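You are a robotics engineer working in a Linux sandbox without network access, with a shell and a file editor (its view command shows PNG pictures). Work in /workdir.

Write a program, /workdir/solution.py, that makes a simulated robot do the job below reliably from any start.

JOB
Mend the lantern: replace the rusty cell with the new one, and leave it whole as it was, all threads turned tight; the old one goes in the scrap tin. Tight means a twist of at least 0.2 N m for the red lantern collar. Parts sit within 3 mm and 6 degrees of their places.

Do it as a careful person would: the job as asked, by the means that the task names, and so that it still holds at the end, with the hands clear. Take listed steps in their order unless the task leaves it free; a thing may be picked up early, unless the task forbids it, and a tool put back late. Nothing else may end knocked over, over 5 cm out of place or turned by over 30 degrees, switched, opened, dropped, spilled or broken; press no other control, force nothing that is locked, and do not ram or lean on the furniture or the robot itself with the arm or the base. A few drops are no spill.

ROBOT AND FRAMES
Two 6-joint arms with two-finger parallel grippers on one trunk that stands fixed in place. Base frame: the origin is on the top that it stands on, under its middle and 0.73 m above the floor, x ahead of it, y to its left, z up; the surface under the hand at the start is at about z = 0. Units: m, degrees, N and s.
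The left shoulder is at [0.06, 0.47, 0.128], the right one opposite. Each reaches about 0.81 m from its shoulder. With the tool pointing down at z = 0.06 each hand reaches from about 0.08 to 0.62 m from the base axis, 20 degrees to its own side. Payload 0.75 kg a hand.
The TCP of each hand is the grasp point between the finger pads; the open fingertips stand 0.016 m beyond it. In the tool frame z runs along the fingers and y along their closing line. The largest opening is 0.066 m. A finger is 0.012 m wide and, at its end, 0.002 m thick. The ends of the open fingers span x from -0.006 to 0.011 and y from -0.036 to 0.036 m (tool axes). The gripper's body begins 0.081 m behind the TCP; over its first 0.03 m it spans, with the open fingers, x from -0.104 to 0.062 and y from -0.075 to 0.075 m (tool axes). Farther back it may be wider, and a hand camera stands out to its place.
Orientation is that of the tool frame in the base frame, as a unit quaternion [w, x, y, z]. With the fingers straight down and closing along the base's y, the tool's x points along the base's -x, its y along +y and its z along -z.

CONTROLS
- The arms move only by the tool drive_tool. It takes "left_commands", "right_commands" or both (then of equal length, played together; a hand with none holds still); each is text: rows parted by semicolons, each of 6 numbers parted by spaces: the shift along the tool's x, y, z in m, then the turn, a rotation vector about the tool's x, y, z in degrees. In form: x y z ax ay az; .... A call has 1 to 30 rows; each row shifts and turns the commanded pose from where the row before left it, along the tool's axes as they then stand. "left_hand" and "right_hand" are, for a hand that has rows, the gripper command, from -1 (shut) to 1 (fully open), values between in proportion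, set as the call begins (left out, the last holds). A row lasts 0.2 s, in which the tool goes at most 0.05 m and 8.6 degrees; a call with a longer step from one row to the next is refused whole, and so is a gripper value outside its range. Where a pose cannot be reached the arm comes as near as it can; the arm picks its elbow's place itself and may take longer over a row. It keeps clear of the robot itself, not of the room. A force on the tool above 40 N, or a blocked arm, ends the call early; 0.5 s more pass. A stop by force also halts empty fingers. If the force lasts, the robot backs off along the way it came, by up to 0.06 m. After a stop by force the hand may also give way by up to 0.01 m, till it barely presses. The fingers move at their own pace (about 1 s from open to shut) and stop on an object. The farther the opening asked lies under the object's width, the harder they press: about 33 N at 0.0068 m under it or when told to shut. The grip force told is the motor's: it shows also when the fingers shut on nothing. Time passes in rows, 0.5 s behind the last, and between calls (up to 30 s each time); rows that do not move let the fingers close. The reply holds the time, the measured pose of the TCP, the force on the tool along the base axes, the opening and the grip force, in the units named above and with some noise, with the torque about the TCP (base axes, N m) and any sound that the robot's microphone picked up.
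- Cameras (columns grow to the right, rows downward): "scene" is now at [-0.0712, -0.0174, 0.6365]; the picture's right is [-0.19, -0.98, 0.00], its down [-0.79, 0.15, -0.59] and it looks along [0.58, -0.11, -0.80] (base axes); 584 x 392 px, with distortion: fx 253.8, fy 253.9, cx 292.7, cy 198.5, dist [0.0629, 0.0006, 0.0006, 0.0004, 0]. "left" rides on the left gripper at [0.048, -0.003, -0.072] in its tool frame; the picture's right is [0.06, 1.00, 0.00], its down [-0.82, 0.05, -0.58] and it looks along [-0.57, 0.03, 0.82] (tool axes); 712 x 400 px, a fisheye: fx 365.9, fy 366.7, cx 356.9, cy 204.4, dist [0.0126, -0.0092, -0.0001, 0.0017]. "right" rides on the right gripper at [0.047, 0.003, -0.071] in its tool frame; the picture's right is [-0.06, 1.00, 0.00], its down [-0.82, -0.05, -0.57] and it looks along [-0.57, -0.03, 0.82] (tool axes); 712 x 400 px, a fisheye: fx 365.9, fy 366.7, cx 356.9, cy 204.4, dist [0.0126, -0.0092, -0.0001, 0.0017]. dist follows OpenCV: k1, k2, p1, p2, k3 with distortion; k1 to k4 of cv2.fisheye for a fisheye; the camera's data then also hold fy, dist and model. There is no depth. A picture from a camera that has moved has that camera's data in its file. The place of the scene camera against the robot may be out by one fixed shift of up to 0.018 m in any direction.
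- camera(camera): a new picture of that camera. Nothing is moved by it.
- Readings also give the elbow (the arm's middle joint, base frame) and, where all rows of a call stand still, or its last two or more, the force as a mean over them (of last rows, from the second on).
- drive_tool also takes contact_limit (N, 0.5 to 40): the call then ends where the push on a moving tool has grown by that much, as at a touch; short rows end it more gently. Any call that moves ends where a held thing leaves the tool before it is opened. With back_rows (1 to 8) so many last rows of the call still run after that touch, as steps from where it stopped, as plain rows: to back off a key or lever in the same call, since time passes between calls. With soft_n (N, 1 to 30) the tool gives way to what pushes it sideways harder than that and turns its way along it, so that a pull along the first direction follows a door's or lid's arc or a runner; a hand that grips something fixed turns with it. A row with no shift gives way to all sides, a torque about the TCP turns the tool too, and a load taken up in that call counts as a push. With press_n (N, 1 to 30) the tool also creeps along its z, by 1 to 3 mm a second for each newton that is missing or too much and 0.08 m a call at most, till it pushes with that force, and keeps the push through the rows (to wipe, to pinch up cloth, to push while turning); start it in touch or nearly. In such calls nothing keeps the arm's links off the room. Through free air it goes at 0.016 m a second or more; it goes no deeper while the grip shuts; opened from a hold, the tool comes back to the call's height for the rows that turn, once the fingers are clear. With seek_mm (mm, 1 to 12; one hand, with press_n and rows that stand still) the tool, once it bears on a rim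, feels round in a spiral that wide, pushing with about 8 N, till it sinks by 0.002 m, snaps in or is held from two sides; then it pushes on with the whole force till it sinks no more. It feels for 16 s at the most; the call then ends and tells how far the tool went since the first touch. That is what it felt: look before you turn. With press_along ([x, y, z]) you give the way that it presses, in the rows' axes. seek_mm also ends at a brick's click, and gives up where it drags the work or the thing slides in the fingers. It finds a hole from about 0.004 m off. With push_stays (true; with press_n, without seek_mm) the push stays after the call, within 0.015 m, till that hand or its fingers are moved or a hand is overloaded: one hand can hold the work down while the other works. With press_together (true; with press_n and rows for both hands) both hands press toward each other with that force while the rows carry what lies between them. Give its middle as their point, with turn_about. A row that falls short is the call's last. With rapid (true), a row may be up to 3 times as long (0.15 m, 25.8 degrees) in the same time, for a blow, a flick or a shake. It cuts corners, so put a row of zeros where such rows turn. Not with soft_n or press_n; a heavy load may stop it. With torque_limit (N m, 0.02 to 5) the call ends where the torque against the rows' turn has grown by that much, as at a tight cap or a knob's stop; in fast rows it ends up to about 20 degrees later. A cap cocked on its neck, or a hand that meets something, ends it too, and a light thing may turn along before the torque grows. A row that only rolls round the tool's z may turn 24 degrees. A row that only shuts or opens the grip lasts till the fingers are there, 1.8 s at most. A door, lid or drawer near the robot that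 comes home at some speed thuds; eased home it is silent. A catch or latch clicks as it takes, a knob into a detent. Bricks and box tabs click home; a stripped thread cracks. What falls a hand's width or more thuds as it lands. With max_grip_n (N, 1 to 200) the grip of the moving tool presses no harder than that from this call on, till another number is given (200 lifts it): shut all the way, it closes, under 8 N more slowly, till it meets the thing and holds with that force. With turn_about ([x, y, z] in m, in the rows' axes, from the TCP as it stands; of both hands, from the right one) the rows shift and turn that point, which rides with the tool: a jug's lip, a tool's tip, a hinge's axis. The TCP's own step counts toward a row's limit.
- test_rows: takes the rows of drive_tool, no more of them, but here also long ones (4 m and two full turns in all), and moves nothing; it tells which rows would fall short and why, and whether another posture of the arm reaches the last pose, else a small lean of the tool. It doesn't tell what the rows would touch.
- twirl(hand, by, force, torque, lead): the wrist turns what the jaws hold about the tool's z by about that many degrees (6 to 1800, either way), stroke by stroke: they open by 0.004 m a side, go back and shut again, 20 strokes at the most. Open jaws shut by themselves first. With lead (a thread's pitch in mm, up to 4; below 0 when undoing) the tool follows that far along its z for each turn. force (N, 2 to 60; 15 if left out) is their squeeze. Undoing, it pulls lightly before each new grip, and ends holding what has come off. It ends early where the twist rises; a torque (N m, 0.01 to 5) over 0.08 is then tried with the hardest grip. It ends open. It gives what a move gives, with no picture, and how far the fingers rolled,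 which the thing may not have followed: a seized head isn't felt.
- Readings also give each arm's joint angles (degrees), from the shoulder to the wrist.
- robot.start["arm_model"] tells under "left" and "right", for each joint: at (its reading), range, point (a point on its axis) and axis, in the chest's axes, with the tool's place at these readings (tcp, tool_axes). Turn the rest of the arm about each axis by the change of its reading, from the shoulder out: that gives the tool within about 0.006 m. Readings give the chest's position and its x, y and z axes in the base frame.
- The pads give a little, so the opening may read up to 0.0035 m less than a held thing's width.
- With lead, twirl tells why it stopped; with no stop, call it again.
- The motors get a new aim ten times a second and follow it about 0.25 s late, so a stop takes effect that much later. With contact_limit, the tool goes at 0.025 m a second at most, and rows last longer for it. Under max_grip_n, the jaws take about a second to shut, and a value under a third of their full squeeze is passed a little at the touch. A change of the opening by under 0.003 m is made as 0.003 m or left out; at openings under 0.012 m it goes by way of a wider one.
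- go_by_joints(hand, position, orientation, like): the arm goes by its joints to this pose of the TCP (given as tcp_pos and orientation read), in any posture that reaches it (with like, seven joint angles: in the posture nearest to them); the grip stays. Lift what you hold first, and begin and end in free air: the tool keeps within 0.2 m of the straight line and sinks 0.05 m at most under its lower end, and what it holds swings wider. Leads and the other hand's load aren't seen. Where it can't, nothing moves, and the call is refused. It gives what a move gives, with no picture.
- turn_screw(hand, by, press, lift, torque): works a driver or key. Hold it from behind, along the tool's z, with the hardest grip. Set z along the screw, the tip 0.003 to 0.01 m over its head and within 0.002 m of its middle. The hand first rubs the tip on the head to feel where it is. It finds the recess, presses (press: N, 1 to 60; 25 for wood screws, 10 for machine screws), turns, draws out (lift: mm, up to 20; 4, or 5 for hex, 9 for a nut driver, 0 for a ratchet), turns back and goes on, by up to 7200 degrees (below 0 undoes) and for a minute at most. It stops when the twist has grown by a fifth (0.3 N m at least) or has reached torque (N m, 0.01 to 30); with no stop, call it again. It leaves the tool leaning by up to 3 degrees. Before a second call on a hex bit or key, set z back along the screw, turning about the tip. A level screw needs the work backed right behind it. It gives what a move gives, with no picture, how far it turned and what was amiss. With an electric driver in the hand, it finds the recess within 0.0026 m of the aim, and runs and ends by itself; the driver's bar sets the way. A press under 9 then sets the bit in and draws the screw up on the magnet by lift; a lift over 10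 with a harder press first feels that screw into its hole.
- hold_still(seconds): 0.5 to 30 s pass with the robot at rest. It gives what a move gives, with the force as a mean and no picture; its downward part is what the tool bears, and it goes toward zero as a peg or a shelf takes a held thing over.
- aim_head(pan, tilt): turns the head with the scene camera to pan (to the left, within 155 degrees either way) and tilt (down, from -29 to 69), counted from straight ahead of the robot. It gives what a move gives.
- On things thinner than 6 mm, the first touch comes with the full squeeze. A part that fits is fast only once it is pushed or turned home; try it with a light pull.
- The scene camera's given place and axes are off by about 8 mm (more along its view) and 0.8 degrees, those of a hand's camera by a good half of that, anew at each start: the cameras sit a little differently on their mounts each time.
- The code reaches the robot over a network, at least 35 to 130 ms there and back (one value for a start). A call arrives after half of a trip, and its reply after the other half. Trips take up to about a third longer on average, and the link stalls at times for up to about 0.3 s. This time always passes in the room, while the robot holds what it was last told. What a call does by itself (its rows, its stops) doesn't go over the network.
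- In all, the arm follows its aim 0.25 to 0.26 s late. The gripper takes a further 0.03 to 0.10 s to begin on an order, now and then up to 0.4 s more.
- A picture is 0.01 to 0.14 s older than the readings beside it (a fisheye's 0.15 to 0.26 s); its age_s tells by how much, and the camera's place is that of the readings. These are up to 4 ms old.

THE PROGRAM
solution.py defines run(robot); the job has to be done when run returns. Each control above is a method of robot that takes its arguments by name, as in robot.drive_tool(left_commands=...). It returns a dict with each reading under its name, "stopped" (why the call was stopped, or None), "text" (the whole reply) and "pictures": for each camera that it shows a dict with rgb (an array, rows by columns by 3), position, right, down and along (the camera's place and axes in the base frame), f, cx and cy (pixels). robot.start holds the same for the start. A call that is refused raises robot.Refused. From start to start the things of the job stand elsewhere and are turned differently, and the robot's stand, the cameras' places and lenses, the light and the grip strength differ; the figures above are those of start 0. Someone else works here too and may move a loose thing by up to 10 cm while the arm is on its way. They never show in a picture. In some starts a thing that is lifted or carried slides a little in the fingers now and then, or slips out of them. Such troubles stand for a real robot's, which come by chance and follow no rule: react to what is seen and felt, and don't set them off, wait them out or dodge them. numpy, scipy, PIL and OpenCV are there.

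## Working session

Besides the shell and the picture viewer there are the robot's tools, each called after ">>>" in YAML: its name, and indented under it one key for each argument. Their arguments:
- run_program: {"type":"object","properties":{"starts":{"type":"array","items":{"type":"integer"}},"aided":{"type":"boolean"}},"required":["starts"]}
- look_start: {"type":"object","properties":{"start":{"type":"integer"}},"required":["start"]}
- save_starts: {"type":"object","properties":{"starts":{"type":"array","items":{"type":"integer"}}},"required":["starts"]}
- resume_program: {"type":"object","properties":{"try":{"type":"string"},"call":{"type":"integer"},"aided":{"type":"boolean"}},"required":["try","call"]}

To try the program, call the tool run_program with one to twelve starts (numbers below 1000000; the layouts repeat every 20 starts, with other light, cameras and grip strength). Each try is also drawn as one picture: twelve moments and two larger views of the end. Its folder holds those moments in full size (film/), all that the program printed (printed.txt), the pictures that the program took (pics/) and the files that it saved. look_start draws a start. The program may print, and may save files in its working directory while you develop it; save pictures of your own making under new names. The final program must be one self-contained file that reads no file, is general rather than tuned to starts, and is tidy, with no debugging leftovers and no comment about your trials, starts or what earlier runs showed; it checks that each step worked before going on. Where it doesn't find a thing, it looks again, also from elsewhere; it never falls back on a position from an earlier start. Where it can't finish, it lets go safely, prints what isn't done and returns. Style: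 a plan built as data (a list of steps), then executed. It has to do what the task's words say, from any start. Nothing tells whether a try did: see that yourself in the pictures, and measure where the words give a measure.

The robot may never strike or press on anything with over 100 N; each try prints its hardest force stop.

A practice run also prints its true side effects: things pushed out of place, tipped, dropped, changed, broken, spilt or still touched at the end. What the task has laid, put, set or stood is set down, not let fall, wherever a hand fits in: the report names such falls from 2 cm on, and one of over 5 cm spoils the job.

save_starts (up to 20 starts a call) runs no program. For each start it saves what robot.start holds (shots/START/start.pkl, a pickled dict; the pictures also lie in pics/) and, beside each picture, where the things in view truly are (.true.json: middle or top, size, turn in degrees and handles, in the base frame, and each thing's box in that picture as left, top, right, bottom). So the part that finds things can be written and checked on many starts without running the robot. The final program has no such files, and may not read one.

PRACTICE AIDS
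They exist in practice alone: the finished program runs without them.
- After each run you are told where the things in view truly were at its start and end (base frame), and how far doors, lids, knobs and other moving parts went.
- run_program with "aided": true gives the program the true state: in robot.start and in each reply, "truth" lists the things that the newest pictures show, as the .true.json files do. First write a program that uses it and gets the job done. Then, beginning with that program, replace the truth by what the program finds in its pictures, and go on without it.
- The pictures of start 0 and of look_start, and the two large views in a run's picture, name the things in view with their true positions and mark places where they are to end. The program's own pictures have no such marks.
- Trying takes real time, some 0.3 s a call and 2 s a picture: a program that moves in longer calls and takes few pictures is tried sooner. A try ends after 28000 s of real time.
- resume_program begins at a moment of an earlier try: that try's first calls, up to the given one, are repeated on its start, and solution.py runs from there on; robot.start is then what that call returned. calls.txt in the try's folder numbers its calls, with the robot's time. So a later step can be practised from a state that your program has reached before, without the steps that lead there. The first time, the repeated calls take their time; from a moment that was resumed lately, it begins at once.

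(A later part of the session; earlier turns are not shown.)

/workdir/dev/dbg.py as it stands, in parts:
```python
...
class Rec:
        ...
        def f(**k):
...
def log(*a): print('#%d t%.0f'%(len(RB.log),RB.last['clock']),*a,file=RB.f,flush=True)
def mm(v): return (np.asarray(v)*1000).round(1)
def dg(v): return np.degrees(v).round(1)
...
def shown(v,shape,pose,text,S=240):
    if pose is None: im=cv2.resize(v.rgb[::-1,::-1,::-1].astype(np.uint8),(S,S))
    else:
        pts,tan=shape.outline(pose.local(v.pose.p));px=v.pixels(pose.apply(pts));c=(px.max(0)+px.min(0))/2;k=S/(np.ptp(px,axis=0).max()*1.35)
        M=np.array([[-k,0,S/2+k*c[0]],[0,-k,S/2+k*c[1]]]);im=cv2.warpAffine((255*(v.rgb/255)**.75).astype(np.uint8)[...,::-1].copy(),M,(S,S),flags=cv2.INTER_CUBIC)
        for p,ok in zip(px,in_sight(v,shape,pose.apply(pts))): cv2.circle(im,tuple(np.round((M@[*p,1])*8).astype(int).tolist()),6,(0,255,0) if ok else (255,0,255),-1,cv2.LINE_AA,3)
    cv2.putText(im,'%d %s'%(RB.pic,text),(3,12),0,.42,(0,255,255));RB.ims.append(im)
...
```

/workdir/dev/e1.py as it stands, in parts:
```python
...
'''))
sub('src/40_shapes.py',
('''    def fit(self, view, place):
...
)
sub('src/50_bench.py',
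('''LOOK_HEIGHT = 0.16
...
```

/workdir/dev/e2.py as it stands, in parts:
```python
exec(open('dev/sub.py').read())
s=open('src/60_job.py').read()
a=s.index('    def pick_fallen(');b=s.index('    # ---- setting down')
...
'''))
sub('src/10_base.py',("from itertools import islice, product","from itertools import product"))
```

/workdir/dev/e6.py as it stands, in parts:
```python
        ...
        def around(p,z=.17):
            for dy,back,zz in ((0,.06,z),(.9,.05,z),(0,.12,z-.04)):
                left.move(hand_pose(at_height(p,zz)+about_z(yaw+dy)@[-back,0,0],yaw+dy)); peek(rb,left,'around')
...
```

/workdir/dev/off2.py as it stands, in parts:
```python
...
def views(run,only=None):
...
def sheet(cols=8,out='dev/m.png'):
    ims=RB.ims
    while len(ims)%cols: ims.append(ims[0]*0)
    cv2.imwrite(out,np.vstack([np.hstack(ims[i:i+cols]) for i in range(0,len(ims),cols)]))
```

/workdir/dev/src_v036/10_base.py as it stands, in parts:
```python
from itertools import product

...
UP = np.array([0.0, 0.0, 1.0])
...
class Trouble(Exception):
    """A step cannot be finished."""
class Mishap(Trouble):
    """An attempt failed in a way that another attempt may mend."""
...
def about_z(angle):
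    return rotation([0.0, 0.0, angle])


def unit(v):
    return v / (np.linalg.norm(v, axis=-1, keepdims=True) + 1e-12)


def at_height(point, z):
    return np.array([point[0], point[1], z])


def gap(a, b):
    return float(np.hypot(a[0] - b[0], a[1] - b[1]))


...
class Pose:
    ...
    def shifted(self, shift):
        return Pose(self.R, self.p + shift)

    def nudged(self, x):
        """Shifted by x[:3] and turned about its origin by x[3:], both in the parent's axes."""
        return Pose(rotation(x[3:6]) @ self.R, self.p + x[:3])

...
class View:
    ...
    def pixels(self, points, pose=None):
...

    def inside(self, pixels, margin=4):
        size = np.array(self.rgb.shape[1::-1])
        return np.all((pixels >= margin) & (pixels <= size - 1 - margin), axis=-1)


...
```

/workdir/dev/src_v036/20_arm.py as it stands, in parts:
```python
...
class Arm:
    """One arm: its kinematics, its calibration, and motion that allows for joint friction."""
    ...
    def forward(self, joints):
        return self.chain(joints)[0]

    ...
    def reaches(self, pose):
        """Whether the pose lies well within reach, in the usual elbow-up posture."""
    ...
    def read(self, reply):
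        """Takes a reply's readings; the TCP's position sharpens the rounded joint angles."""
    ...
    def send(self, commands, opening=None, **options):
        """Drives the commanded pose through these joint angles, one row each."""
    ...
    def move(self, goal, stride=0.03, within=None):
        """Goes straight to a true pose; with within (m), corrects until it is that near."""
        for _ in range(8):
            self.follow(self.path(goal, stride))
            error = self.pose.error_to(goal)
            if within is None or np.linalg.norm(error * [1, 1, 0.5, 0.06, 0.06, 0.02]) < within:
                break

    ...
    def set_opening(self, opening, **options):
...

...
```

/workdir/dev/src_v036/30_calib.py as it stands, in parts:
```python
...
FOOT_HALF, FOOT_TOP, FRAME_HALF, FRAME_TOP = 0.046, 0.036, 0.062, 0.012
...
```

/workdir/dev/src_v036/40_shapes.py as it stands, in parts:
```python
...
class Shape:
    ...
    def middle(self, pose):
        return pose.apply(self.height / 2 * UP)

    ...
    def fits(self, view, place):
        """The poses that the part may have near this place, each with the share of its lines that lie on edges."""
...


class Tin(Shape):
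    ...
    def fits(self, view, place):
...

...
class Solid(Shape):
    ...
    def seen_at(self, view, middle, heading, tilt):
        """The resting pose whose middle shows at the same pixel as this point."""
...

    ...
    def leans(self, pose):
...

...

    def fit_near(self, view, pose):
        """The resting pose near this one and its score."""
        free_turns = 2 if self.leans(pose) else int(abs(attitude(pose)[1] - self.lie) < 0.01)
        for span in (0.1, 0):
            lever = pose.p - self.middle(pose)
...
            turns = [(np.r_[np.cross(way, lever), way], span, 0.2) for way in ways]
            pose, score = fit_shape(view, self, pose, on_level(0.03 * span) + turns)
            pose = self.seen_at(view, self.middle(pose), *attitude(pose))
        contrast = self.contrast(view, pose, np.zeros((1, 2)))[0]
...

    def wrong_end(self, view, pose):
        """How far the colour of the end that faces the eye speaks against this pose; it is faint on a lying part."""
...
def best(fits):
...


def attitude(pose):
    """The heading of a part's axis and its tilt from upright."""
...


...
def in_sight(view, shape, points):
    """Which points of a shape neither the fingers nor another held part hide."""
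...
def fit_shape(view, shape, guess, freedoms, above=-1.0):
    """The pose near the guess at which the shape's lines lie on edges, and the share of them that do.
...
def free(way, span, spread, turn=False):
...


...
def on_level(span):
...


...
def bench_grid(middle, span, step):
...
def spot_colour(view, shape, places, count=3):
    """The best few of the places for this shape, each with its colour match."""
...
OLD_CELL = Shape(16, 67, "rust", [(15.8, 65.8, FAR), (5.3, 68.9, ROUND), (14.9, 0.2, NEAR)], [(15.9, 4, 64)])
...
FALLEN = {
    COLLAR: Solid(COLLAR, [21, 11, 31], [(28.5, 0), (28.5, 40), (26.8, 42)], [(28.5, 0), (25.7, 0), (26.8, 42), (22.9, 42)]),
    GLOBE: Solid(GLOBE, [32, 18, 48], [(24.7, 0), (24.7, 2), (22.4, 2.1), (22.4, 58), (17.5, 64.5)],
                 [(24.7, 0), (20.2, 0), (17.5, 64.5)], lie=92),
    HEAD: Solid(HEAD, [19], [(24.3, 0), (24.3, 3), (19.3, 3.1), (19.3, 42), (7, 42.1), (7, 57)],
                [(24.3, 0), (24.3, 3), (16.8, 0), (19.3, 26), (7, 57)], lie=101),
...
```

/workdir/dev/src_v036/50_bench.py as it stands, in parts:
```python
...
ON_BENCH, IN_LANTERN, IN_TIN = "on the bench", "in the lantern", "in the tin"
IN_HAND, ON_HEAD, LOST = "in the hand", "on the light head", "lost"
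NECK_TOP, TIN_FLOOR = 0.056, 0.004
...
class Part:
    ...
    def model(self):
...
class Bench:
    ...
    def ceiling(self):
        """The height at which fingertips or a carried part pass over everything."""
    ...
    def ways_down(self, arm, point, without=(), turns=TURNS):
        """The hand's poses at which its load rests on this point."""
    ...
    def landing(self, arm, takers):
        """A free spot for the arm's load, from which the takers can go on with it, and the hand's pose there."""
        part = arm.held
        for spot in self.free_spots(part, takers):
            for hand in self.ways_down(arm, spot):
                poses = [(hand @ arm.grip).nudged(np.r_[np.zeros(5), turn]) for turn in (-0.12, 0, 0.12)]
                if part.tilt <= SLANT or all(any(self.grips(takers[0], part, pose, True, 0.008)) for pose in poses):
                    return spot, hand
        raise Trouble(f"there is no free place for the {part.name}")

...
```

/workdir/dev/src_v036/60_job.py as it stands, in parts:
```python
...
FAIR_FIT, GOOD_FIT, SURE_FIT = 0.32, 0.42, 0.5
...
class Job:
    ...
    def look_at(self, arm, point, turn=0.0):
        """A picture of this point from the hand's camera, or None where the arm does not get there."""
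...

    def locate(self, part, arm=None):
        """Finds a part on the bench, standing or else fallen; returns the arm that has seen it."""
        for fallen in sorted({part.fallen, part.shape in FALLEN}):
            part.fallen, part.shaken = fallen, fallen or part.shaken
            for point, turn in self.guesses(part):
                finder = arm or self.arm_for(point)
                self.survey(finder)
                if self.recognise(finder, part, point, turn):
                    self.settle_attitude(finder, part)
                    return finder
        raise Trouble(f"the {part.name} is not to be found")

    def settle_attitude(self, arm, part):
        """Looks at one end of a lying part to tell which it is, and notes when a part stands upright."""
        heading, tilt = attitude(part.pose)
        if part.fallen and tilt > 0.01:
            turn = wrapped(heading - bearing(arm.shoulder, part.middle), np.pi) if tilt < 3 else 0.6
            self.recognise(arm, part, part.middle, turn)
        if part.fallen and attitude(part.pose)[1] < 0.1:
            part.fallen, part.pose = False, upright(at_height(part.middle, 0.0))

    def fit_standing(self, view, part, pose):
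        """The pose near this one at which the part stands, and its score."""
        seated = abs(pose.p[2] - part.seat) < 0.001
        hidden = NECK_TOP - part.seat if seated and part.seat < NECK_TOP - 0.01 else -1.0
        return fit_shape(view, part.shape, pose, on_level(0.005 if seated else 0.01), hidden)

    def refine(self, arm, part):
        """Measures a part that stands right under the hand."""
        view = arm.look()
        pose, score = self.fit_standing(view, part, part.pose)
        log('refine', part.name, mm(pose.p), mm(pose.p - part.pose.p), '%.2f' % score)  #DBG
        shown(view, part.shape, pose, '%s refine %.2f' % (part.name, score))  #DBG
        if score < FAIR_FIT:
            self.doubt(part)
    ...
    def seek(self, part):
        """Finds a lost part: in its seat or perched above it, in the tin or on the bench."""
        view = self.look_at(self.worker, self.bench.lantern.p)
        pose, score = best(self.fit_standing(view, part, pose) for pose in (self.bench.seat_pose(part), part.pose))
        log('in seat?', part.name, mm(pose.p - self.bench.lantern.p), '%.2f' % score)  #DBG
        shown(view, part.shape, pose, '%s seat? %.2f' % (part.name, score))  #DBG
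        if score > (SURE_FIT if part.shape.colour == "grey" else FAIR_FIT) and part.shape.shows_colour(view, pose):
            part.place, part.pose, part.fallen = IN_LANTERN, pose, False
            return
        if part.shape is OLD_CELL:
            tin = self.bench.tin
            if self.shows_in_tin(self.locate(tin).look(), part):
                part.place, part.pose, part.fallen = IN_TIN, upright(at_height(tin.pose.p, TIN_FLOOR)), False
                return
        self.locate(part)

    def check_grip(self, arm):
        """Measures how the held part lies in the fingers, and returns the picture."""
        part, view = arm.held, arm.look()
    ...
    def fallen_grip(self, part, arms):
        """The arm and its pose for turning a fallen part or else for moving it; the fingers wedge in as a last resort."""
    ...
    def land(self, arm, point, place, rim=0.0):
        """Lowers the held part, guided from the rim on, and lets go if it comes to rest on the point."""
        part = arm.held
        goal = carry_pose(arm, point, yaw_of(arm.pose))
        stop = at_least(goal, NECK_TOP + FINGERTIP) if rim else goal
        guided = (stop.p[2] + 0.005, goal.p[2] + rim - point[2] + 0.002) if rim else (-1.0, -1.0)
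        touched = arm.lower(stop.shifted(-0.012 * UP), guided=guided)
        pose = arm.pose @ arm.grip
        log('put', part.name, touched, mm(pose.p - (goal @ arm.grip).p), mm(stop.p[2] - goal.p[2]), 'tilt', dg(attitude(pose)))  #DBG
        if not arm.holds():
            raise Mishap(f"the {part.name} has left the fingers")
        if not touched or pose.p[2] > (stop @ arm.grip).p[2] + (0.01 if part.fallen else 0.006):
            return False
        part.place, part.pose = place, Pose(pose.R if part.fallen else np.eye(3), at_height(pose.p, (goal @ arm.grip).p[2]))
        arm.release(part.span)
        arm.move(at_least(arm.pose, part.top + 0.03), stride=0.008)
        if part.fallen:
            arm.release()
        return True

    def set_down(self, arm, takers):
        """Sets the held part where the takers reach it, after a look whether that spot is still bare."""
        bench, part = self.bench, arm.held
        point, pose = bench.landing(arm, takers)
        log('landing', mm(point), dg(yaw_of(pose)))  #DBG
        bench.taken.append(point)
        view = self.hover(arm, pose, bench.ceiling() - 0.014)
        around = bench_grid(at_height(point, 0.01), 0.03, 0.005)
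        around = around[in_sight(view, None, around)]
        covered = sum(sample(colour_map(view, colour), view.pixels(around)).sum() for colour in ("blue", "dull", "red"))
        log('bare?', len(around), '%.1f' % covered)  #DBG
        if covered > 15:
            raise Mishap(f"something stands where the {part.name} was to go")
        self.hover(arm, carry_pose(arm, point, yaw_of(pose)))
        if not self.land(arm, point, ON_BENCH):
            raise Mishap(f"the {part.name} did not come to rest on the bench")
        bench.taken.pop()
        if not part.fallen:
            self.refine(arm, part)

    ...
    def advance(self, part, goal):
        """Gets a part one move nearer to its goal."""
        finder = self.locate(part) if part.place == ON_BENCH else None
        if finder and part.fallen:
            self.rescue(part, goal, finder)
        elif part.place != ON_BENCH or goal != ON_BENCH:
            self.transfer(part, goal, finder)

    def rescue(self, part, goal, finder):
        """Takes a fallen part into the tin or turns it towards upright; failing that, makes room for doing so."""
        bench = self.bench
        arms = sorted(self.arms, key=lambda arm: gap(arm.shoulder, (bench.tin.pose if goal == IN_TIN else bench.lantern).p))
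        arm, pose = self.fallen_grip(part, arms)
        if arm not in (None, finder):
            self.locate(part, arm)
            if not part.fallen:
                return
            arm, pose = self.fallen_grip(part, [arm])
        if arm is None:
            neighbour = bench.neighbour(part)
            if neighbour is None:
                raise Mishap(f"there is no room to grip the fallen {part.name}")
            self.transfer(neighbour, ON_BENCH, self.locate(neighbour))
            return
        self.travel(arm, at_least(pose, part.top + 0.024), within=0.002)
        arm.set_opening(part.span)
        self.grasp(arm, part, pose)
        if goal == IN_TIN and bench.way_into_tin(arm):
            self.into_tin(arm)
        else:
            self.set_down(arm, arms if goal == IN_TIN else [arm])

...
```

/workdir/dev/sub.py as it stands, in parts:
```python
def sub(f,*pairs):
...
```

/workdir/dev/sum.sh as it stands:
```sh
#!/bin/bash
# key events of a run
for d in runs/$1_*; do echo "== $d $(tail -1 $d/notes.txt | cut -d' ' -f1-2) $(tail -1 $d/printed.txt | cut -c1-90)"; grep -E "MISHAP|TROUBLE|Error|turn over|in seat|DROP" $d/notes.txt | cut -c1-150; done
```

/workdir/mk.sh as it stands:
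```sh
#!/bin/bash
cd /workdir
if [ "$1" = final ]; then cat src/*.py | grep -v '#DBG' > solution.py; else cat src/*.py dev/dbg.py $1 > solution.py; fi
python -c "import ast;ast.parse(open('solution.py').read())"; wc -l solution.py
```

```bash
cd /workdir; cat > dev/e3.py <<'E'
exec(open('dev/sub.py').read())
sub('src/10_base.py',("from itertools import product","from copy import copy\nfrom itertools import product"),
('''    def inside(self, pixels, margin=4):''','''    def above(self, height):
        """The same picture in a frame whose origin lies this much higher."""
        view = copy(self)
        view.pose, view.tool = self.pose.shifted(-height * UP), self.tool.shifted(-height * UP)
        return view

    def inside(self, pixels, margin=4):'''))
sub('src/40_shapes.py',
('''    def fit_near(self, view, pose):
        """The resting pose near this one and its score."""
        free_turns = 2 if self.leans(pose) else int(abs(attitude(pose)[1] - self.lie) < 0.01)
        for span in (0.1, 0):
            lever = pose.p - self.middle(pose)
            ways = [UP, unit(np.cross(UP, pose.R[:, 2]))][:free_turns]
            turns = [(np.r_[np.cross(way, lever), way], span, 0.2) for way in ways]
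            pose, score = fit_shape(view, self, pose, on_level(0.03 * span) + turns)
            pose = self.seen_at(view, self.middle(pose), *attitude(pose))
        contrast = self.contrast(view, pose, np.zeros((1, 2)))[0]
        return pose, score - 0.5 * max(0, 0.6 - contrast) - 0.4 * self.wrong_end(view, pose)
''','''    def turns(self, pose, span):
        """The freedoms of its heading and its tilt, about its middle."""
        sideways = about_z(attitude(pose)[0])[:, 1]
        return [(np.r_[np.cross(way, pose.p - self.middle(pose)), way], span, 0.2)
                for way in (np.cross(pose.R[:, 2], sideways), sideways)]

    def fit_near(self, view, pose):
        """The resting pose near this one and its score."""
        free_turns = 2 if self.leans(pose) else int(abs(attitude(pose)[1] - self.lie) < 0.01)
        for span in (0.1, 0):
            pose, score = fit_shape(view, self, pose, on_level(0.03 * span) + self.turns(pose, span)[:free_turns])
            pose = self.seen_at(view, self.middle(pose), *attitude(pose))
        return pose, score - self.blemish(view, pose)

    def fit_aloft(self, view, place):
        """Its pose and score where it rests on something of about this place's height; its size tells how far it is."""
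        pose = best(self.fits(view.above(place[2]), at_height(place, 0.0)))[0].shifted(place[2] * UP)
        for span in (0.1, 0):
            depth = free(unit(self.middle(pose) - view.pose.p), 0.15 * span, 0.02)
            pose, score = fit_shape(view, self, pose, on_level(0.02 * span) + self.turns(pose, span) + [depth])
        return pose, score - self.blemish(view, pose)

    def blemish(self, view, pose):
        """How far the colours speak against this pose."""
        return 0.5 * max(0, 0.6 - self.contrast(view, pose, np.zeros((1, 2)))[0]) + 0.4 * self.wrong_end(view, pose)
'''))
sub('src/50_bench.py',
('''IN_HAND, ON_HEAD, LOST = "in the hand", "on the light head", "lost"''','''IN_HAND, ON_HEAD, ASKEW, LOST = "in the hand", "on the light head", "askew on the lantern", "lost"'''),
('''            for hand in self.ways_down(arm, spot):
''','''            for hand in self.ways_down(arm, spot):
                if not arm.reaches(hand.shifted((self.ceiling() + 0.008) * UP)):
                    continue
'''))
sub('src/60_job.py',
("around = around[in_sight(view, None, around)]","around = around[in_sight(view, None, around) & view.inside(view.pixels(around))]"),
('''    def locate(self, part, arm=None):
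        """Finds a part on the bench, standing or else fallen; returns the arm that has seen it."""
''','''    def search_bench(self, part, arm=None):
        """Looks for a part on the bench, standing or else fallen; returns the arm that has seen it, or None."""
'''),
('''                    return finder
        raise Trouble(f"the {part.name} is not to be found")
''','''                    return finder
        return None

    def locate(self, part, arm=None):
        """Finds a part that should be on the bench, and returns the arm that has seen it."""
        finder = self.search_bench(part, arm)
        if finder is None:
            raise Trouble(f"the {part.name} is not to be found")
        return finder

    def search_lantern(self, part):
        """Looks whether a fallen part lies on the lantern or sticks in it, and notes its pose if it does."""
        centre = self.bench.lantern.p
        for turn in (0.0, 0.8, -0.8):
            view = self.look_at(self.worker, centre, turn)
            floors = [bench_grid(at_height(centre, z), 0.056, 0.004) for z in (FOOT_TOP, part.rim - 0.005)]
            places = [place for floor in floors if view for place, _ in spot_colour(view, part.model, floor, 2)]
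            pose, score = best(part.model.fit_aloft(view, place) for place in places)
            log('askew?', part.name, pose and (mm(part.model.middle(pose)), dg(attitude(pose))), '%.2f' % score)  #DBG
            view and shown(view, part.model, pose, '%s askew %.2f' % (part.name, score))  #DBG
            if score > SURE_FIT and gap(part.model.middle(pose), centre) < FRAME_HALF:
                part.place, part.pose = ASKEW, pose
                return True
        return False
'''),
('''        """Finds a lost part: in its seat or perched above it, in the tin or on the bench."""''','''        """Finds a lost part: in its seat or perched above it, in the tin, on the bench or askew on the lantern."""'''),
('''                return
        self.locate(part)

    def check_grip''','''                return
        if not self.search_bench(part) and not self.search_lantern(part):
            raise Trouble(f"the {part.name} is not to be found")

    def check_grip'''),
('''        if finder and part.fallen:
            self.rescue(part, goal, finder)
''','''        if part.fallen:
            self.rescue(part, goal, finder or self.worker)
'''),
("arm, pose = self.fallen_grip(part, arms)\n        if arm not","arm, pose = self.fallen_grip(part, [finder] if part.place == ASKEW else arms)\n        if arm not"),
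)
E
python dev/e3.py && ./mk.sh; cat > dev/v1.py <<'E'
exec(open('dev/off2.py').read())
for v in views('037_start117',{479,501}):
    m=FALLEN[OLD_CELL];c=np.array([.291,.118,0]);t=time.time()
    for z in (FOOT_TOP,.051):
        for place,q in spot_colour(v,m,bench_grid(at_height(c,z),.056,.004),2):
            pose,score=m.fit_aloft(v,place);print(v.i,z,mm(place),'%.2f'%q,mm(m.middle(pose)-c),dg(attitude(pose)),'%.2f'%score,'%.1fs'%(time.time()-t));shown(v,m,pose,'%.2f'%score)
sheet(4)
E
python dev/v1.py
```

```text
2165 solution.py
479 0.036 [283.  98.  36.] 0.85 [-12.8  -2.6  77.2] [ -3.1 171.5] 0.74 0.8s
479 0.036 [267. 110.  36.] 0.48 [-8.1 -2.5 74.4] [-170.6   17.9] 0.86 1.5s
479 0.051 [283. 106.  51.] 0.67 [-8.3 -2.4 75.3] [  9.  162.2] 0.89 2.2s
479 0.051 [263.  90.  51.] 0.43 [-12.4  -3.4  87. ] [-86.4 151.4] 0.65 2.9s
501 0.036 [291.  82.  36.] 0.94 [-6.5 -5.5 73.4] [  2.5 160.2] 0.79 0.8s
501 0.036 [295. 102.  36.] 0.79 [-6.4 -5.4 73.1] [-177.3   19.6] 0.79 1.6s
501 0.051 [291.  90.  51.] 0.83 [-15.4   8.1  91.2] [-74.1 105. ] 0.38 2.4s
501 0.051 [287. 110.  51.] 0.70 [-5.6 -5.3 70.9] [-75.3 100.3] 0.47 3.1s
```

View /workdir/dev/m.png

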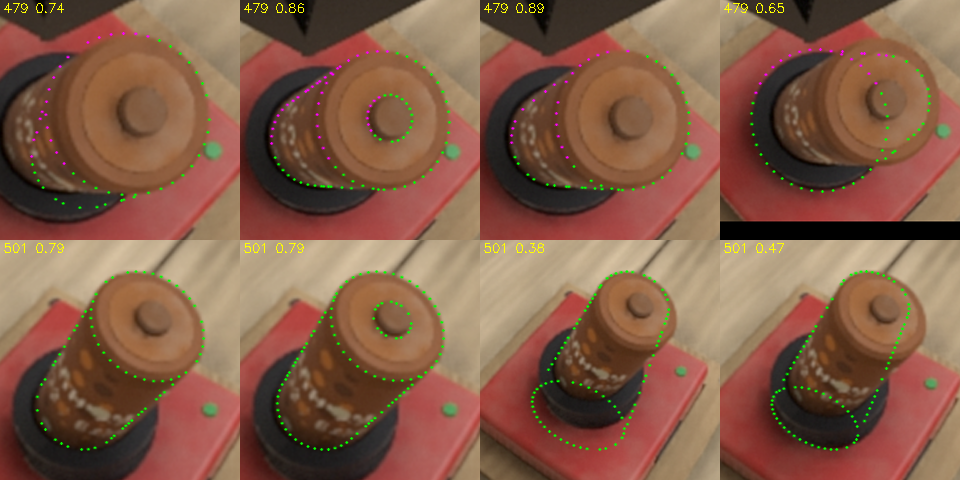

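```bash
cd /workdir; cat > dev/slip2.py <<'E'

SLIP=dict(rng=None,armed=None,done=set())
P_SLIP={'rusty cell':.7,'new cell':.5,'head':.4,'globe':.25,'collar':.2,'reflector':0}
def arming(f,src):
    def g(self,arm):
        if SLIP['rng'] is None: SLIP['rng']=np.random.default_rng(int(abs(self.worker.offsets).sum()*1e7))
        part=arm.held;key=(part.name,src);r=SLIP['rng'];SLIP['armed']=None
        if not part.fallen and key not in SLIP['done'] and r.random()<P_SLIP[part.name]:
            clear=part.rim-part.seat if src else 0
            h=r.uniform(.049,.07) if part.name=='rusty cell' and src else r.uniform(.025,.07)
            SLIP['armed']=(arm.pose.p[2]+h,h>clear+.002)
        SLIP['done'].add(key)
        try: f(self,arm)
        finally: SLIP['armed']=None
    return g
Job.lift_off=arming(Job.lift_off,0);Job.draw_out=arming(Job.draw_out,1)
_follow=Arm.follow
def follow(self,way):
    z=[self.forward(q+self.offsets).p[2] for q in way]
    if self.held and SLIP['armed'] is not None and z[-1]>SLIP['armed'][0]:
        (h,free_),SLIP['armed'],r=SLIP['armed'],None,SLIP['rng'];k=int(np.argmax(np.array(z)>h))+1
        _follow(self,way[:k])
        if free_:
            a=r.uniform(0,7);self.move(self.pose.nudged(np.r_[0,0,0,np.radians(r.uniform(1,9))*np.array([np.cos(a),np.sin(a),0])]))
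        log('DROP',self.held.name,mm((self.pose@self.grip).p-JOB[0].bench.lantern.p),dg(attitude(self.pose@self.grip)[1]))
        self.send([self.command]*2,opening=self.held.width+.009)
        self.set_opening(.066)
        self.held.width+=1
        try: raise Mishap('dev slip')
        finally: SLIP['fix']=self.held
    _follow(self,way)
Arm.follow=follow
JOB=[]
_init=Job.__init__
def init(self,robot): _init(self,robot);JOB[:]=[self];SLIP.update(rng=None,armed=None,done=set())
Job.__init__=init
_fh=Job.free_hands
def fh(self):
    try: _fh(self)
    finally:
        if SLIP.get('fix'): SLIP.pop('fix').width-=1
Job.free_hands=fh
E
./mk.sh dev/slip2.py; sed -i 's/in seat|DROP/askew|felt|DROP/' dev/sum.sh
```

```text
2207 solution.py
```

>>> run_program:
  starts: [123,124,125,126,127,128,129,130]
  aided: true

```text
start 123: the program ran to its end; ended at 1328 s after 1001 calls; force stops 0; side effects: none; picture: runs/038_start123/film.png
truly, at the start (base frame, m): cell middle [0.201, -0.004, 0.035], turned 87.0 degrees; white light head middle [0.33, 0.16, 0.085], turned -90.0 degrees; silver reflector middle [0.33, 0.16, 0.09], turned -90.0 degrees; clear lantern globe middle [0.33, 0.16, 0.092], turned -90.0 degrees; red lantern collar middle [0.33, 0.16, 0.059], turned -90.0 degrees; scrap tin top [0.348, -0.005, 0.004], turned -96.0 degrees; porcelain fuse cover middle [0.38, -0.5, 0.016], turned -93.0 degrees; porcelain fuse cover middle [0.38, -0.43, 0.016], turned -88.0 degrees; porcelain fuse cover middle [0.38, -0.36, 0.016], turned -86.0 degrees; porcelain tumbler switch middle [0.49, -0.5, 0.02], turned -90.0 degrees; porcelain tumbler switch middle [0.49, -0.42, 0.02], turned -90.0 degrees; yellow cartridge fuse middle [0.275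, -0.5, 0.011], turned -95.0 degrees; blue cartridge fuse middle [0.275, -0.434, 0.011], turned -87.0 degrees; red cartridge fuse middle [0.275, -0.368, 0.011], turned -86.0 degrees; brown switch dome middle [0.49, -0.335, 0.013], turned -90.0 degrees; leaflet middle [0.562, 0.239, 0.133], turned -79.0 degrees
truly, at the end (base frame, m): white light head middle [0.33, 0.159, 0.085], turned -43.0 degrees; silver reflector middle [0.33, 0.159, 0.09], turned -44.0 degrees; clear lantern globe middle [0.331, 0.159, 0.092], turned -81.0 degrees; red lantern collar middle [0.33, 0.16, 0.059], turned 69.0 degrees; rusty cell middle [0.348, -0.003, 0.039], turned -91.0 degrees; scrap tin top [0.348, -0.005, 0.004], turned -96.0 degrees; porcelain fuse cover middle [0.38, -0.43, 0.016], turned -88.0 degrees; blue cartridge fuse middle [0.275, -0.434, 0.011], turned -87.0 degrees; porcelain fuse cover middle [0.38, -0.36, 0.016], turned -86.0 degrees; red cartridge fuse middle [0.275, -0.368, 0.011], turned -86.0 degrees; porcelain fuse cover middle [0.38, -0.5, 0.016], turned -93.0 degrees; yellow cartridge fuse middle [0.275, -0.5, 0.011], turned -95.0 degrees; porcelain tumbler switch middle [0.49, -0.42, 0.02], turned -90.0 degrees; porcelain tumbler switch middle [0.49, -0.5, 0.02], turned -90.0 degrees; brown switch dome middle [0.49, -0.335, 0.013], turned -90.0 degrees; leaflet middle [0.562, 0.239, 0.133], turned -79.0 degrees
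Mishap: dev slip.
Mishap: dev slip.
Mishap: dev slip.
The lantern is mended.

start 124: the program ran to its end; ended at 1171 s after 920 calls; force stops 0; side effects: none; picture: runs/038_start124/film.png
truly, at the start (base frame, m): cell middle [0.233, -0.017, 0.035], turned 73.0 degrees; white light head middle [0.33, 0.11, 0.085], turned -90.0 degrees; silver reflector middle [0.33, 0.11, 0.09], turned -90.0 degrees; clear lantern globe middle [0.33, 0.11, 0.092], turned -90.0 degrees; red lantern collar middle [0.33, 0.11, 0.059], turned -90.0 degrees; scrap tin top [0.381, -0.082, 0.004], turned -75.0 degrees; scrap tin middle [0.381, -0.082, 0.02], turned -75.0 degrees; red lantern foot middle [0.329, 0.11, 0.028], turned -90.0 degrees; porcelain fuse cover middle [0.38, -0.41, 0.016], turned -86.0 degrees; leaflet middle [0.605, 0.216, 0.133], turned -100.0 degrees; brown switch dome middle [0.49, -0.385, 0.013], turned -90.0 degrees; red cartridge fuse middle [0.275, -0.418, 0.011], turned -86.0 degrees
truly, at the end (base frame, m): white light head middle [0.329, 0.111, 0.085], turned -83.0 degrees; silver reflector middle [0.328, 0.112, 0.09], turned -81.0 degrees; clear lantern globe middle [0.329, 0.111, 0.092], turned -89.0 degrees; red lantern collar middle [0.329, 0.111, 0.059], turned 86.0 degrees; rusty cell middle [0.381, -0.079, 0.039], turned -120.0 degrees; scrap tin top [0.381, -0.082, 0.004], turned -75.0 degrees; porcelain fuse cover middle [0.38, -0.41, 0.016], turned -86.0 degrees; red cartridge fuse middle [0.275, -0.418, 0.011], turned -86.0 degrees; porcelain fuse cover middle [0.38, -0.48, 0.016], turned -88.0 degrees; blue cartridge fuse middle [0.275, -0.484, 0.011], turned -87.0 degrees; porcelain fuse cover middle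 [0.38, -0.55, 0.016], turned -93.0 degrees; yellow cartridge fuse middle [0.275, -0.55, 0.011], turned -95.0 degrees; brown switch dome middle [0.49, -0.385, 0.013], turned -90.0 degrees; porcelain tumbler switch middle [0.49, -0.47, 0.02], turned -90.0 degrees; porcelain tumbler switch middle [0.49, -0.55, 0.02], turned -90.0 degrees; red lantern foot middle [0.329, 0.111, 0.028], turned -90.0 degrees
Mishap: dev slip.
Mishap: dev slip.
The lantern is mended.

start 125: the program ran to its end; ended at 1468 s after 1103 calls; force stops 0; side effects: none; picture: runs/038_start125/film.png
truly, at the start (base frame, m): cell middle [0.387, 0.027, 0.035], turned -180.0 degrees; white light head middle [0.33, 0.16, 0.085], turned -90.0 degrees; silver reflector middle [0.33, 0.16, 0.09], turned -90.0 degrees; clear lantern globe middle [0.33, 0.16, 0.092], turned -90.0 degrees; red lantern collar middle [0.33, 0.16, 0.059], turned -90.0 degrees; scrap tin top [0.287, -0.127, 0.004], turned -169.0 degrees; scrap tin middle [0.287, -0.127, 0.02], turned -169.0 degrees; red lantern foot middle [0.329, 0.16, 0.028], turned -90.0 degrees; leaflet middle [0.569, 0.11, 0.133], turned -95.0 degrees; porcelain fuse cover middle [0.38, -0.36, 0.016], turned -86.0 degrees; red cartridge fuse middle [0.275, -0.368, 0.011], turned -86.0 degrees; brown switch dome middle [0.49, -0.335, 0.013], turned -90.0 degrees
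truly, at the end (base frame, m): white light head middle [0.329, 0.161, 0.085], turned -82.0 degrees; silver reflector middle [0.329, 0.161, 0.09], turned -83.0 degrees; clear lantern globe middle [0.33, 0.161, 0.092], turned -137.0 degrees; red lantern collar middle [0.33, 0.16, 0.059], turned -131.0 degrees; rusty cell middle [0.288, -0.127, 0.039], turned -107.0 degrees; scrap tin top [0.287, -0.127, 0.004], turned -169.0 degrees; porcelain fuse cover middle [0.38, -0.43, 0.016], turned -88.0 degrees; blue cartridge fuse middle [0.275, -0.434, 0.011], turned -87.0 degrees; porcelain fuse cover middle [0.38, -0.36, 0.016], turned -86.0 degrees; porcelain fuse cover middle [0.38, -0.5, 0.016], turned -93.0 degrees; red cartridge fuse middle [0.275, -0.368, 0.011], turned -86.0 degrees; yellow cartridge fuse middle [0.275, -0.5, 0.011], turned -95.0 degrees; porcelain tumbler switch middle [0.49, -0.42, 0.02], turned -90.0 degrees; brown switch dome middle [0.49, -0.335, 0.013], turned -90.0 degrees; porcelain tumbler switch middle [0.49, -0.5, 0.02], turned -90.0 degrees; red lantern foot middle [0.329, 0.16, 0.028], turned -91.0 degrees
Mishap: dev slip.
Mishap: dev slip.
The lantern is mended.

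start 126: the program ran to its end; ended at 1109 s after 867 calls; force stops 0; side effects: none; picture: runs/038_start126/film.png
truly, at the start (base frame, m): cell middle [0.366, -0.09, 0.035], turned 52.0 degrees; white light head middle [0.28, 0.11, 0.085], turned -90.0 degrees; silver reflector middle [0.28, 0.11, 0.09], turned -90.0 degrees; clear lantern globe middle [0.28, 0.11, 0.092], turned -90.0 degrees; red lantern collar middle [0.28, 0.11, 0.059], turned -90.0 degrees; scrap tin top [0.162, -0.064, 0.004], turned 26.0 degrees; red lantern foot middle [0.279, 0.11, 0.028], turned -90.0 degrees; leaflet middle [0.547, 0.201, 0.133], turned -94.0 degrees; scrap tin middle [0.162, -0.064, 0.02], turned 26.0 degrees; porcelain fuse cover middle [0.33, -0.41, 0.016], turned -86.0 degrees; brown switch dome middle [0.44, -0.385, 0.013], turned -90.0 degrees
truly, at the end (base frame, m): white light head middle [0.28, 0.109, 0.085], turned -91.0 degrees; silver reflector middle [0.28, 0.109, 0.09], turned -91.0 degrees; clear lantern globe middle [0.28, 0.109, 0.092], turned -97.0 degrees; red lantern collar middle [0.281, 0.109, 0.059], turned -96.0 degrees; rusty cell middle [0.161, -0.062, 0.039], turned -110.0 degrees; scrap tin top [0.162, -0.064, 0.004], turned 26.0 degrees; porcelain fuse cover middle [0.33, -0.41, 0.016], turned -86.0 degrees; porcelain fuse cover middle [0.33, -0.48, 0.016], turned -88.0 degrees; red cartridge fuse middle [0.225, -0.418, 0.011], turned -86.0 degrees; blue cartridge fuse middle [0.225, -0.484, 0.011], turned -87.0 degrees; porcelain fuse cover middle [0.33, -0.55, 0.016], turned -93.0 degrees; brown switch dome middle [0.44, -0.385, 0.013], turned -90.0 degrees; porcelain tumbler switch middle [0.44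, -0.47, 0.02], turned -90.0 degrees; yellow cartridge fuse middle [0.225, -0.55, 0.011], turned -95.0 degrees; porcelain tumbler switch middle [0.44, -0.55, 0.02], turned -90.0 degrees; leaflet middle [0.547, 0.201, 0.133], turned -94.0 degrees
Mishap: dev slip.
The lantern is mended.

start 127: the program ran to its end; ended at 743 s after 470 calls; force stops 0; side effects: none; picture: runs/038_start127/film.png
truly, at the start (base frame, m): cell middle [0.356, -0.037, 0.035], turned -126.0 degrees; white light head middle [0.28, 0.06, 0.085], turned -90.0 degrees; silver reflector middle [0.28, 0.06, 0.09], turned -90.0 degrees; clear lantern globe middle [0.28, 0.06, 0.092], turned -90.0 degrees; red lantern collar middle [0.28, 0.06, 0.059], turned -90.0 degrees; scrap tin top [0.264, -0.196, 0.004], turned -122.0 degrees; red lantern foot middle [0.279, 0.06, 0.028], turned -90.0 degrees; scrap tin middle [0.264, -0.196, 0.02], turned -122.0 degrees; leaflet middle [0.588, 0.105, 0.133], turned -95.0 degrees; brown switch dome middle [0.44, -0.435, 0.013], turned -90.0 degrees; porcelain fuse cover middle [0.33, -0.46, 0.016], turned -86.0 degrees
truly, at the end (base frame, m): cell middle [0.356, -0.037, 0.035], turned -126.0 degrees; white light head middle [0.28, 0.06, 0.085], turned -77.0 degrees; silver reflector middle [0.281, 0.06, 0.09], turned -74.0 degrees; clear lantern globe middle [0.281, 0.06, 0.092], turned -68.0 degrees; red lantern collar middle [0.251, 0.236, 0.021], turned 86.0 degrees; scrap tin top [0.264, -0.196, 0.004], turned -122.0 degrees; porcelain fuse cover middle [0.33, -0.46, 0.016], turned -86.0 degrees; porcelain fuse cover middle [0.33, -0.53, 0.016], turned -88.0 degrees; red cartridge fuse middle [0.225, -0.468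, 0.011], turned -86.0 degrees; brown switch dome middle [0.44, -0.435, 0.013], turned -90.0 degrees; blue cartridge fuse middle [0.225, -0.534, 0.011], turned -87.0 degrees; porcelain tumbler switch middle [0.44, -0.52, 0.02], turned -90.0 degrees; porcelain fuse cover middle [0.33, -0.6, 0.016], turned -93.0 degrees; yellow cartridge fuse middle [0.225, -0.6, 0.011], turned -95.0 degrees; porcelain tumbler switch middle [0.44, -0.6, 0.02], turned -90.0 degrees; scrap tin middle [0.264, -0.196, 0.02], turned -122.0 degrees
Mishap: dev slip.
Stopped: the globe is not to be found. Not done: take the globe off; take the light head with its reflector off; put the rusty cell in the scrap tin; put the new cell in; put the light head back; make sure that it has its reflector; put the reflector back, if it has come off; put the globe back; put the collar back; screw the collar tight; take the hands away.

start 128: the program ran to its end; ended at 1374 s after 988 calls; force stops 0; side effects: none; picture: runs/038_start128/film.png
truly, at the start (base frame, m): cell middle [0.246, -0.037, 0.035], turned 122.0 degrees; white light head middle [0.33, 0.01, 0.085], turned -90.0 degrees; silver reflector middle [0.33, 0.01, 0.09], turned -90.0 degrees; clear lantern globe middle [0.33, 0.01, 0.092], turned -90.0 degrees; red lantern collar middle [0.33, 0.01, 0.059], turned -90.0 degrees; scrap tin top [0.292, -0.229, 0.004], turned -176.0 degrees; scrap tin middle [0.292, -0.229, 0.02], turned -176.0 degrees; red lantern foot middle [0.329, 0.01, 0.028], turned -90.0 degrees; leaflet middle [0.59, -0.006, 0.133], turned -70.0 degrees; porcelain fuse cover middle [0.38, -0.51, 0.016], turned -86.0 degrees; red cartridge fuse middle [0.275, -0.518, 0.011], turned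 -86.0 degrees; brown switch dome middle [0.49, -0.485, 0.013], turned -90.0 degrees
truly, at the end (base frame, m): white light head middle [0.331, 0.01, 0.085], turned -93.0 degrees; silver reflector middle [0.33, 0.011, 0.09], turned -93.0 degrees; clear lantern globe middle [0.33, 0.01, 0.092], turned -75.0 degrees; red lantern collar middle [0.33, 0.01, 0.059], turned 62.0 degrees; rusty cell middle [0.292, -0.229, 0.039], turned -143.0 degrees; scrap tin top [0.292, -0.229, 0.004], turned -176.0 degrees; porcelain fuse cover middle [0.38, -0.51, 0.016], turned -86.0 degrees; red cartridge fuse middle [0.275, -0.518, 0.011], turned -86.0 degrees; porcelain fuse cover middle [0.38, -0.58, 0.016], turned -88.0 degrees; blue cartridge fuse middle [0.275, -0.584, 0.011], turned -87.0 degrees; brown switch dome middle [0.49, -0.485, 0.013], turned -90.0 degrees; scrap tin middle [0.292, -0.229, 0.02], turned -176.0 degrees; yellow cartridge fuse middle [0.275, -0.65, 0.011], turned -95.0 degrees; porcelain fuse cover middle [0.38, -0.65, 0.016], turned -93.0 degrees; porcelain tumbler switch middle [0.49, -0.57, 0.02], turned -90.0 degrees; porcelain tumbler switch middle [0.49, -0.65, 0.02], turned -90.0 degrees
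Mishap: dev slip.
Mishap: the new cell did not come to rest on the bench.
The lantern is mended.

start 129: the program ran to its end; ended at 1254 s after 959 calls; force stops 0; side effects: none; picture: runs/038_start129/film.png
truly, at the start (base frame, m): cell middle [0.367, 0.014, 0.035], turned -47.0 degrees; white light head middle [0.33, 0.16, 0.085], turned -90.0 degrees; silver reflector middle [0.33, 0.16, 0.09], turned -90.0 degrees; clear lantern globe middle [0.33, 0.16, 0.092], turned -90.0 degrees; red lantern collar middle [0.33, 0.16, 0.059], turned -90.0 degrees; scrap tin top [0.265, -0.137, 0.004], turned -82.0 degrees; scrap tin middle [0.265, -0.137, 0.02], turned -82.0 degrees; red lantern foot middle [0.329, 0.16, 0.028], turned -90.0 degrees; leaflet middle [0.564, 0.222, 0.133], turned -84.0 degrees; porcelain fuse cover middle [0.38, -0.36, 0.016], turned -86.0 degrees; red cartridge fuse middle [0.275, -0.368, 0.011], turned -86.0 degrees; brown switch dome middle [0.49, -0.335, 0.013], turned -90.0 degrees
truly, at the end (base frame, m): white light head middle [0.329, 0.16, 0.085], turned -86.0 degrees; silver reflector middle [0.329, 0.161, 0.09], turned -72.0 degrees; clear lantern globe middle [0.33, 0.16, 0.092], turned -89.0 degrees; red lantern collar middle [0.33, 0.16, 0.059], turned 62.0 degrees; rusty cell middle [0.266, -0.15, 0.039], turned 105.0 degrees; scrap tin top [0.264, -0.144, 0.004], turned -84.0 degrees; porcelain fuse cover middle [0.38, -0.43, 0.016], turned -88.0 degrees; porcelain fuse cover middle [0.38, -0.36, 0.016], turned -86.0 degrees; blue cartridge fuse middle [0.275, -0.434, 0.011], turned -87.0 degrees; porcelain fuse cover middle [0.38, -0.5, 0.016], turned -93.0 degrees; red cartridge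 fuse middle [0.275, -0.368, 0.011], turned -86.0 degrees; yellow cartridge fuse middle [0.275, -0.5, 0.011], turned -95.0 degrees; porcelain tumbler switch middle [0.49, -0.42, 0.02], turned -90.0 degrees; brown switch dome middle [0.49, -0.335, 0.013], turned -90.0 degrees; porcelain tumbler switch middle [0.49, -0.5, 0.02], turned -90.0 degrees; red lantern foot middle [0.329, 0.16, 0.028], turned -91.0 degrees
Mishap: dev slip.
Mishap: dev slip.
The lantern is mended.

start 130: the program ran to its end; ended at 1071 s after 851 calls; force stops 0; side effects: none; picture: runs/038_start130/film.png
truly, at the start (base frame, m): cell middle [0.324, 0.018, 0.035], turned 131.0 degrees; white light head middle [0.28, 0.16, 0.085], turned -90.0 degrees; silver reflector middle [0.28, 0.16, 0.09], turned -90.0 degrees; clear lantern globe middle [0.28, 0.16, 0.092], turned -90.0 degrees; red lantern collar middle [0.28, 0.16, 0.059], turned -90.0 degrees; scrap tin top [0.136, 0.002, 0.004], turned 17.0 degrees; porcelain fuse cover middle [0.33, -0.5, 0.016], turned -93.0 degrees; porcelain fuse cover middle [0.33, -0.43, 0.016], turned -88.0 degrees; porcelain tumbler switch middle [0.44, -0.5, 0.02], turned -90.0 degrees; porcelain tumbler switch middle [0.44, -0.42, 0.02], turned -90.0 degrees; porcelain fuse cover middle [0.33, -0.36, 0.016], turned -86.0 degrees; brown switch dome middle [0.44, -0.335, 0.013], turned -90.0 degrees; yellow cartridge fuse middle [0.225, -0.5, 0.011], turned -95.0 degrees; blue cartridge fuse middle [0.225, -0.434, 0.011], turned -87.0 degrees; red cartridge fuse middle [0.225, -0.368, 0.011], turned -86.0 degrees; red lantern foot middle [0.279, 0.16, 0.028], turned -90.0 degrees
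truly, at the end (base frame, m): white light head middle [0.281, 0.159, 0.085], turned -78.0 degrees; silver reflector middle [0.28, 0.159, 0.09], turned -76.0 degrees; clear lantern globe middle [0.281, 0.159, 0.092], turned -90.0 degrees; red lantern collar middle [0.281, 0.159, 0.059], turned 47.0 degrees; rusty cell middle [0.135, 0.004, 0.039], turned -115.0 degrees; porcelain fuse cover middle [0.33, -0.43, 0.016], turned -88.0 degrees; porcelain fuse cover middle [0.33, -0.36, 0.016], turned -86.0 degrees; porcelain fuse cover middle [0.33, -0.5, 0.016], turned -93.0 degrees; blue cartridge fuse middle [0.225, -0.434, 0.011], turned -87.0 degrees; red cartridge fuse middle [0.225, -0.368, 0.011], turned -86.0 degrees; yellow cartridge fuse middle [0.225, -0.5, 0.011], turned -95.0 degrees; porcelain tumbler switch middle [0.44, -0.42, 0.02], turned -90.0 degrees; porcelain tumbler switch middle [0.44, -0.5, 0.02], turned -90.0 degrees; brown switch dome middle [0.44, -0.335, 0.013], turned -90.0 degrees; red lantern foot middle [0.28, 0.159, 0.028], turned -90.0 degrees
Mishap: dev slip.
Mishap: dev slip.
Mishap: dev slip.
The lantern is mended.
```

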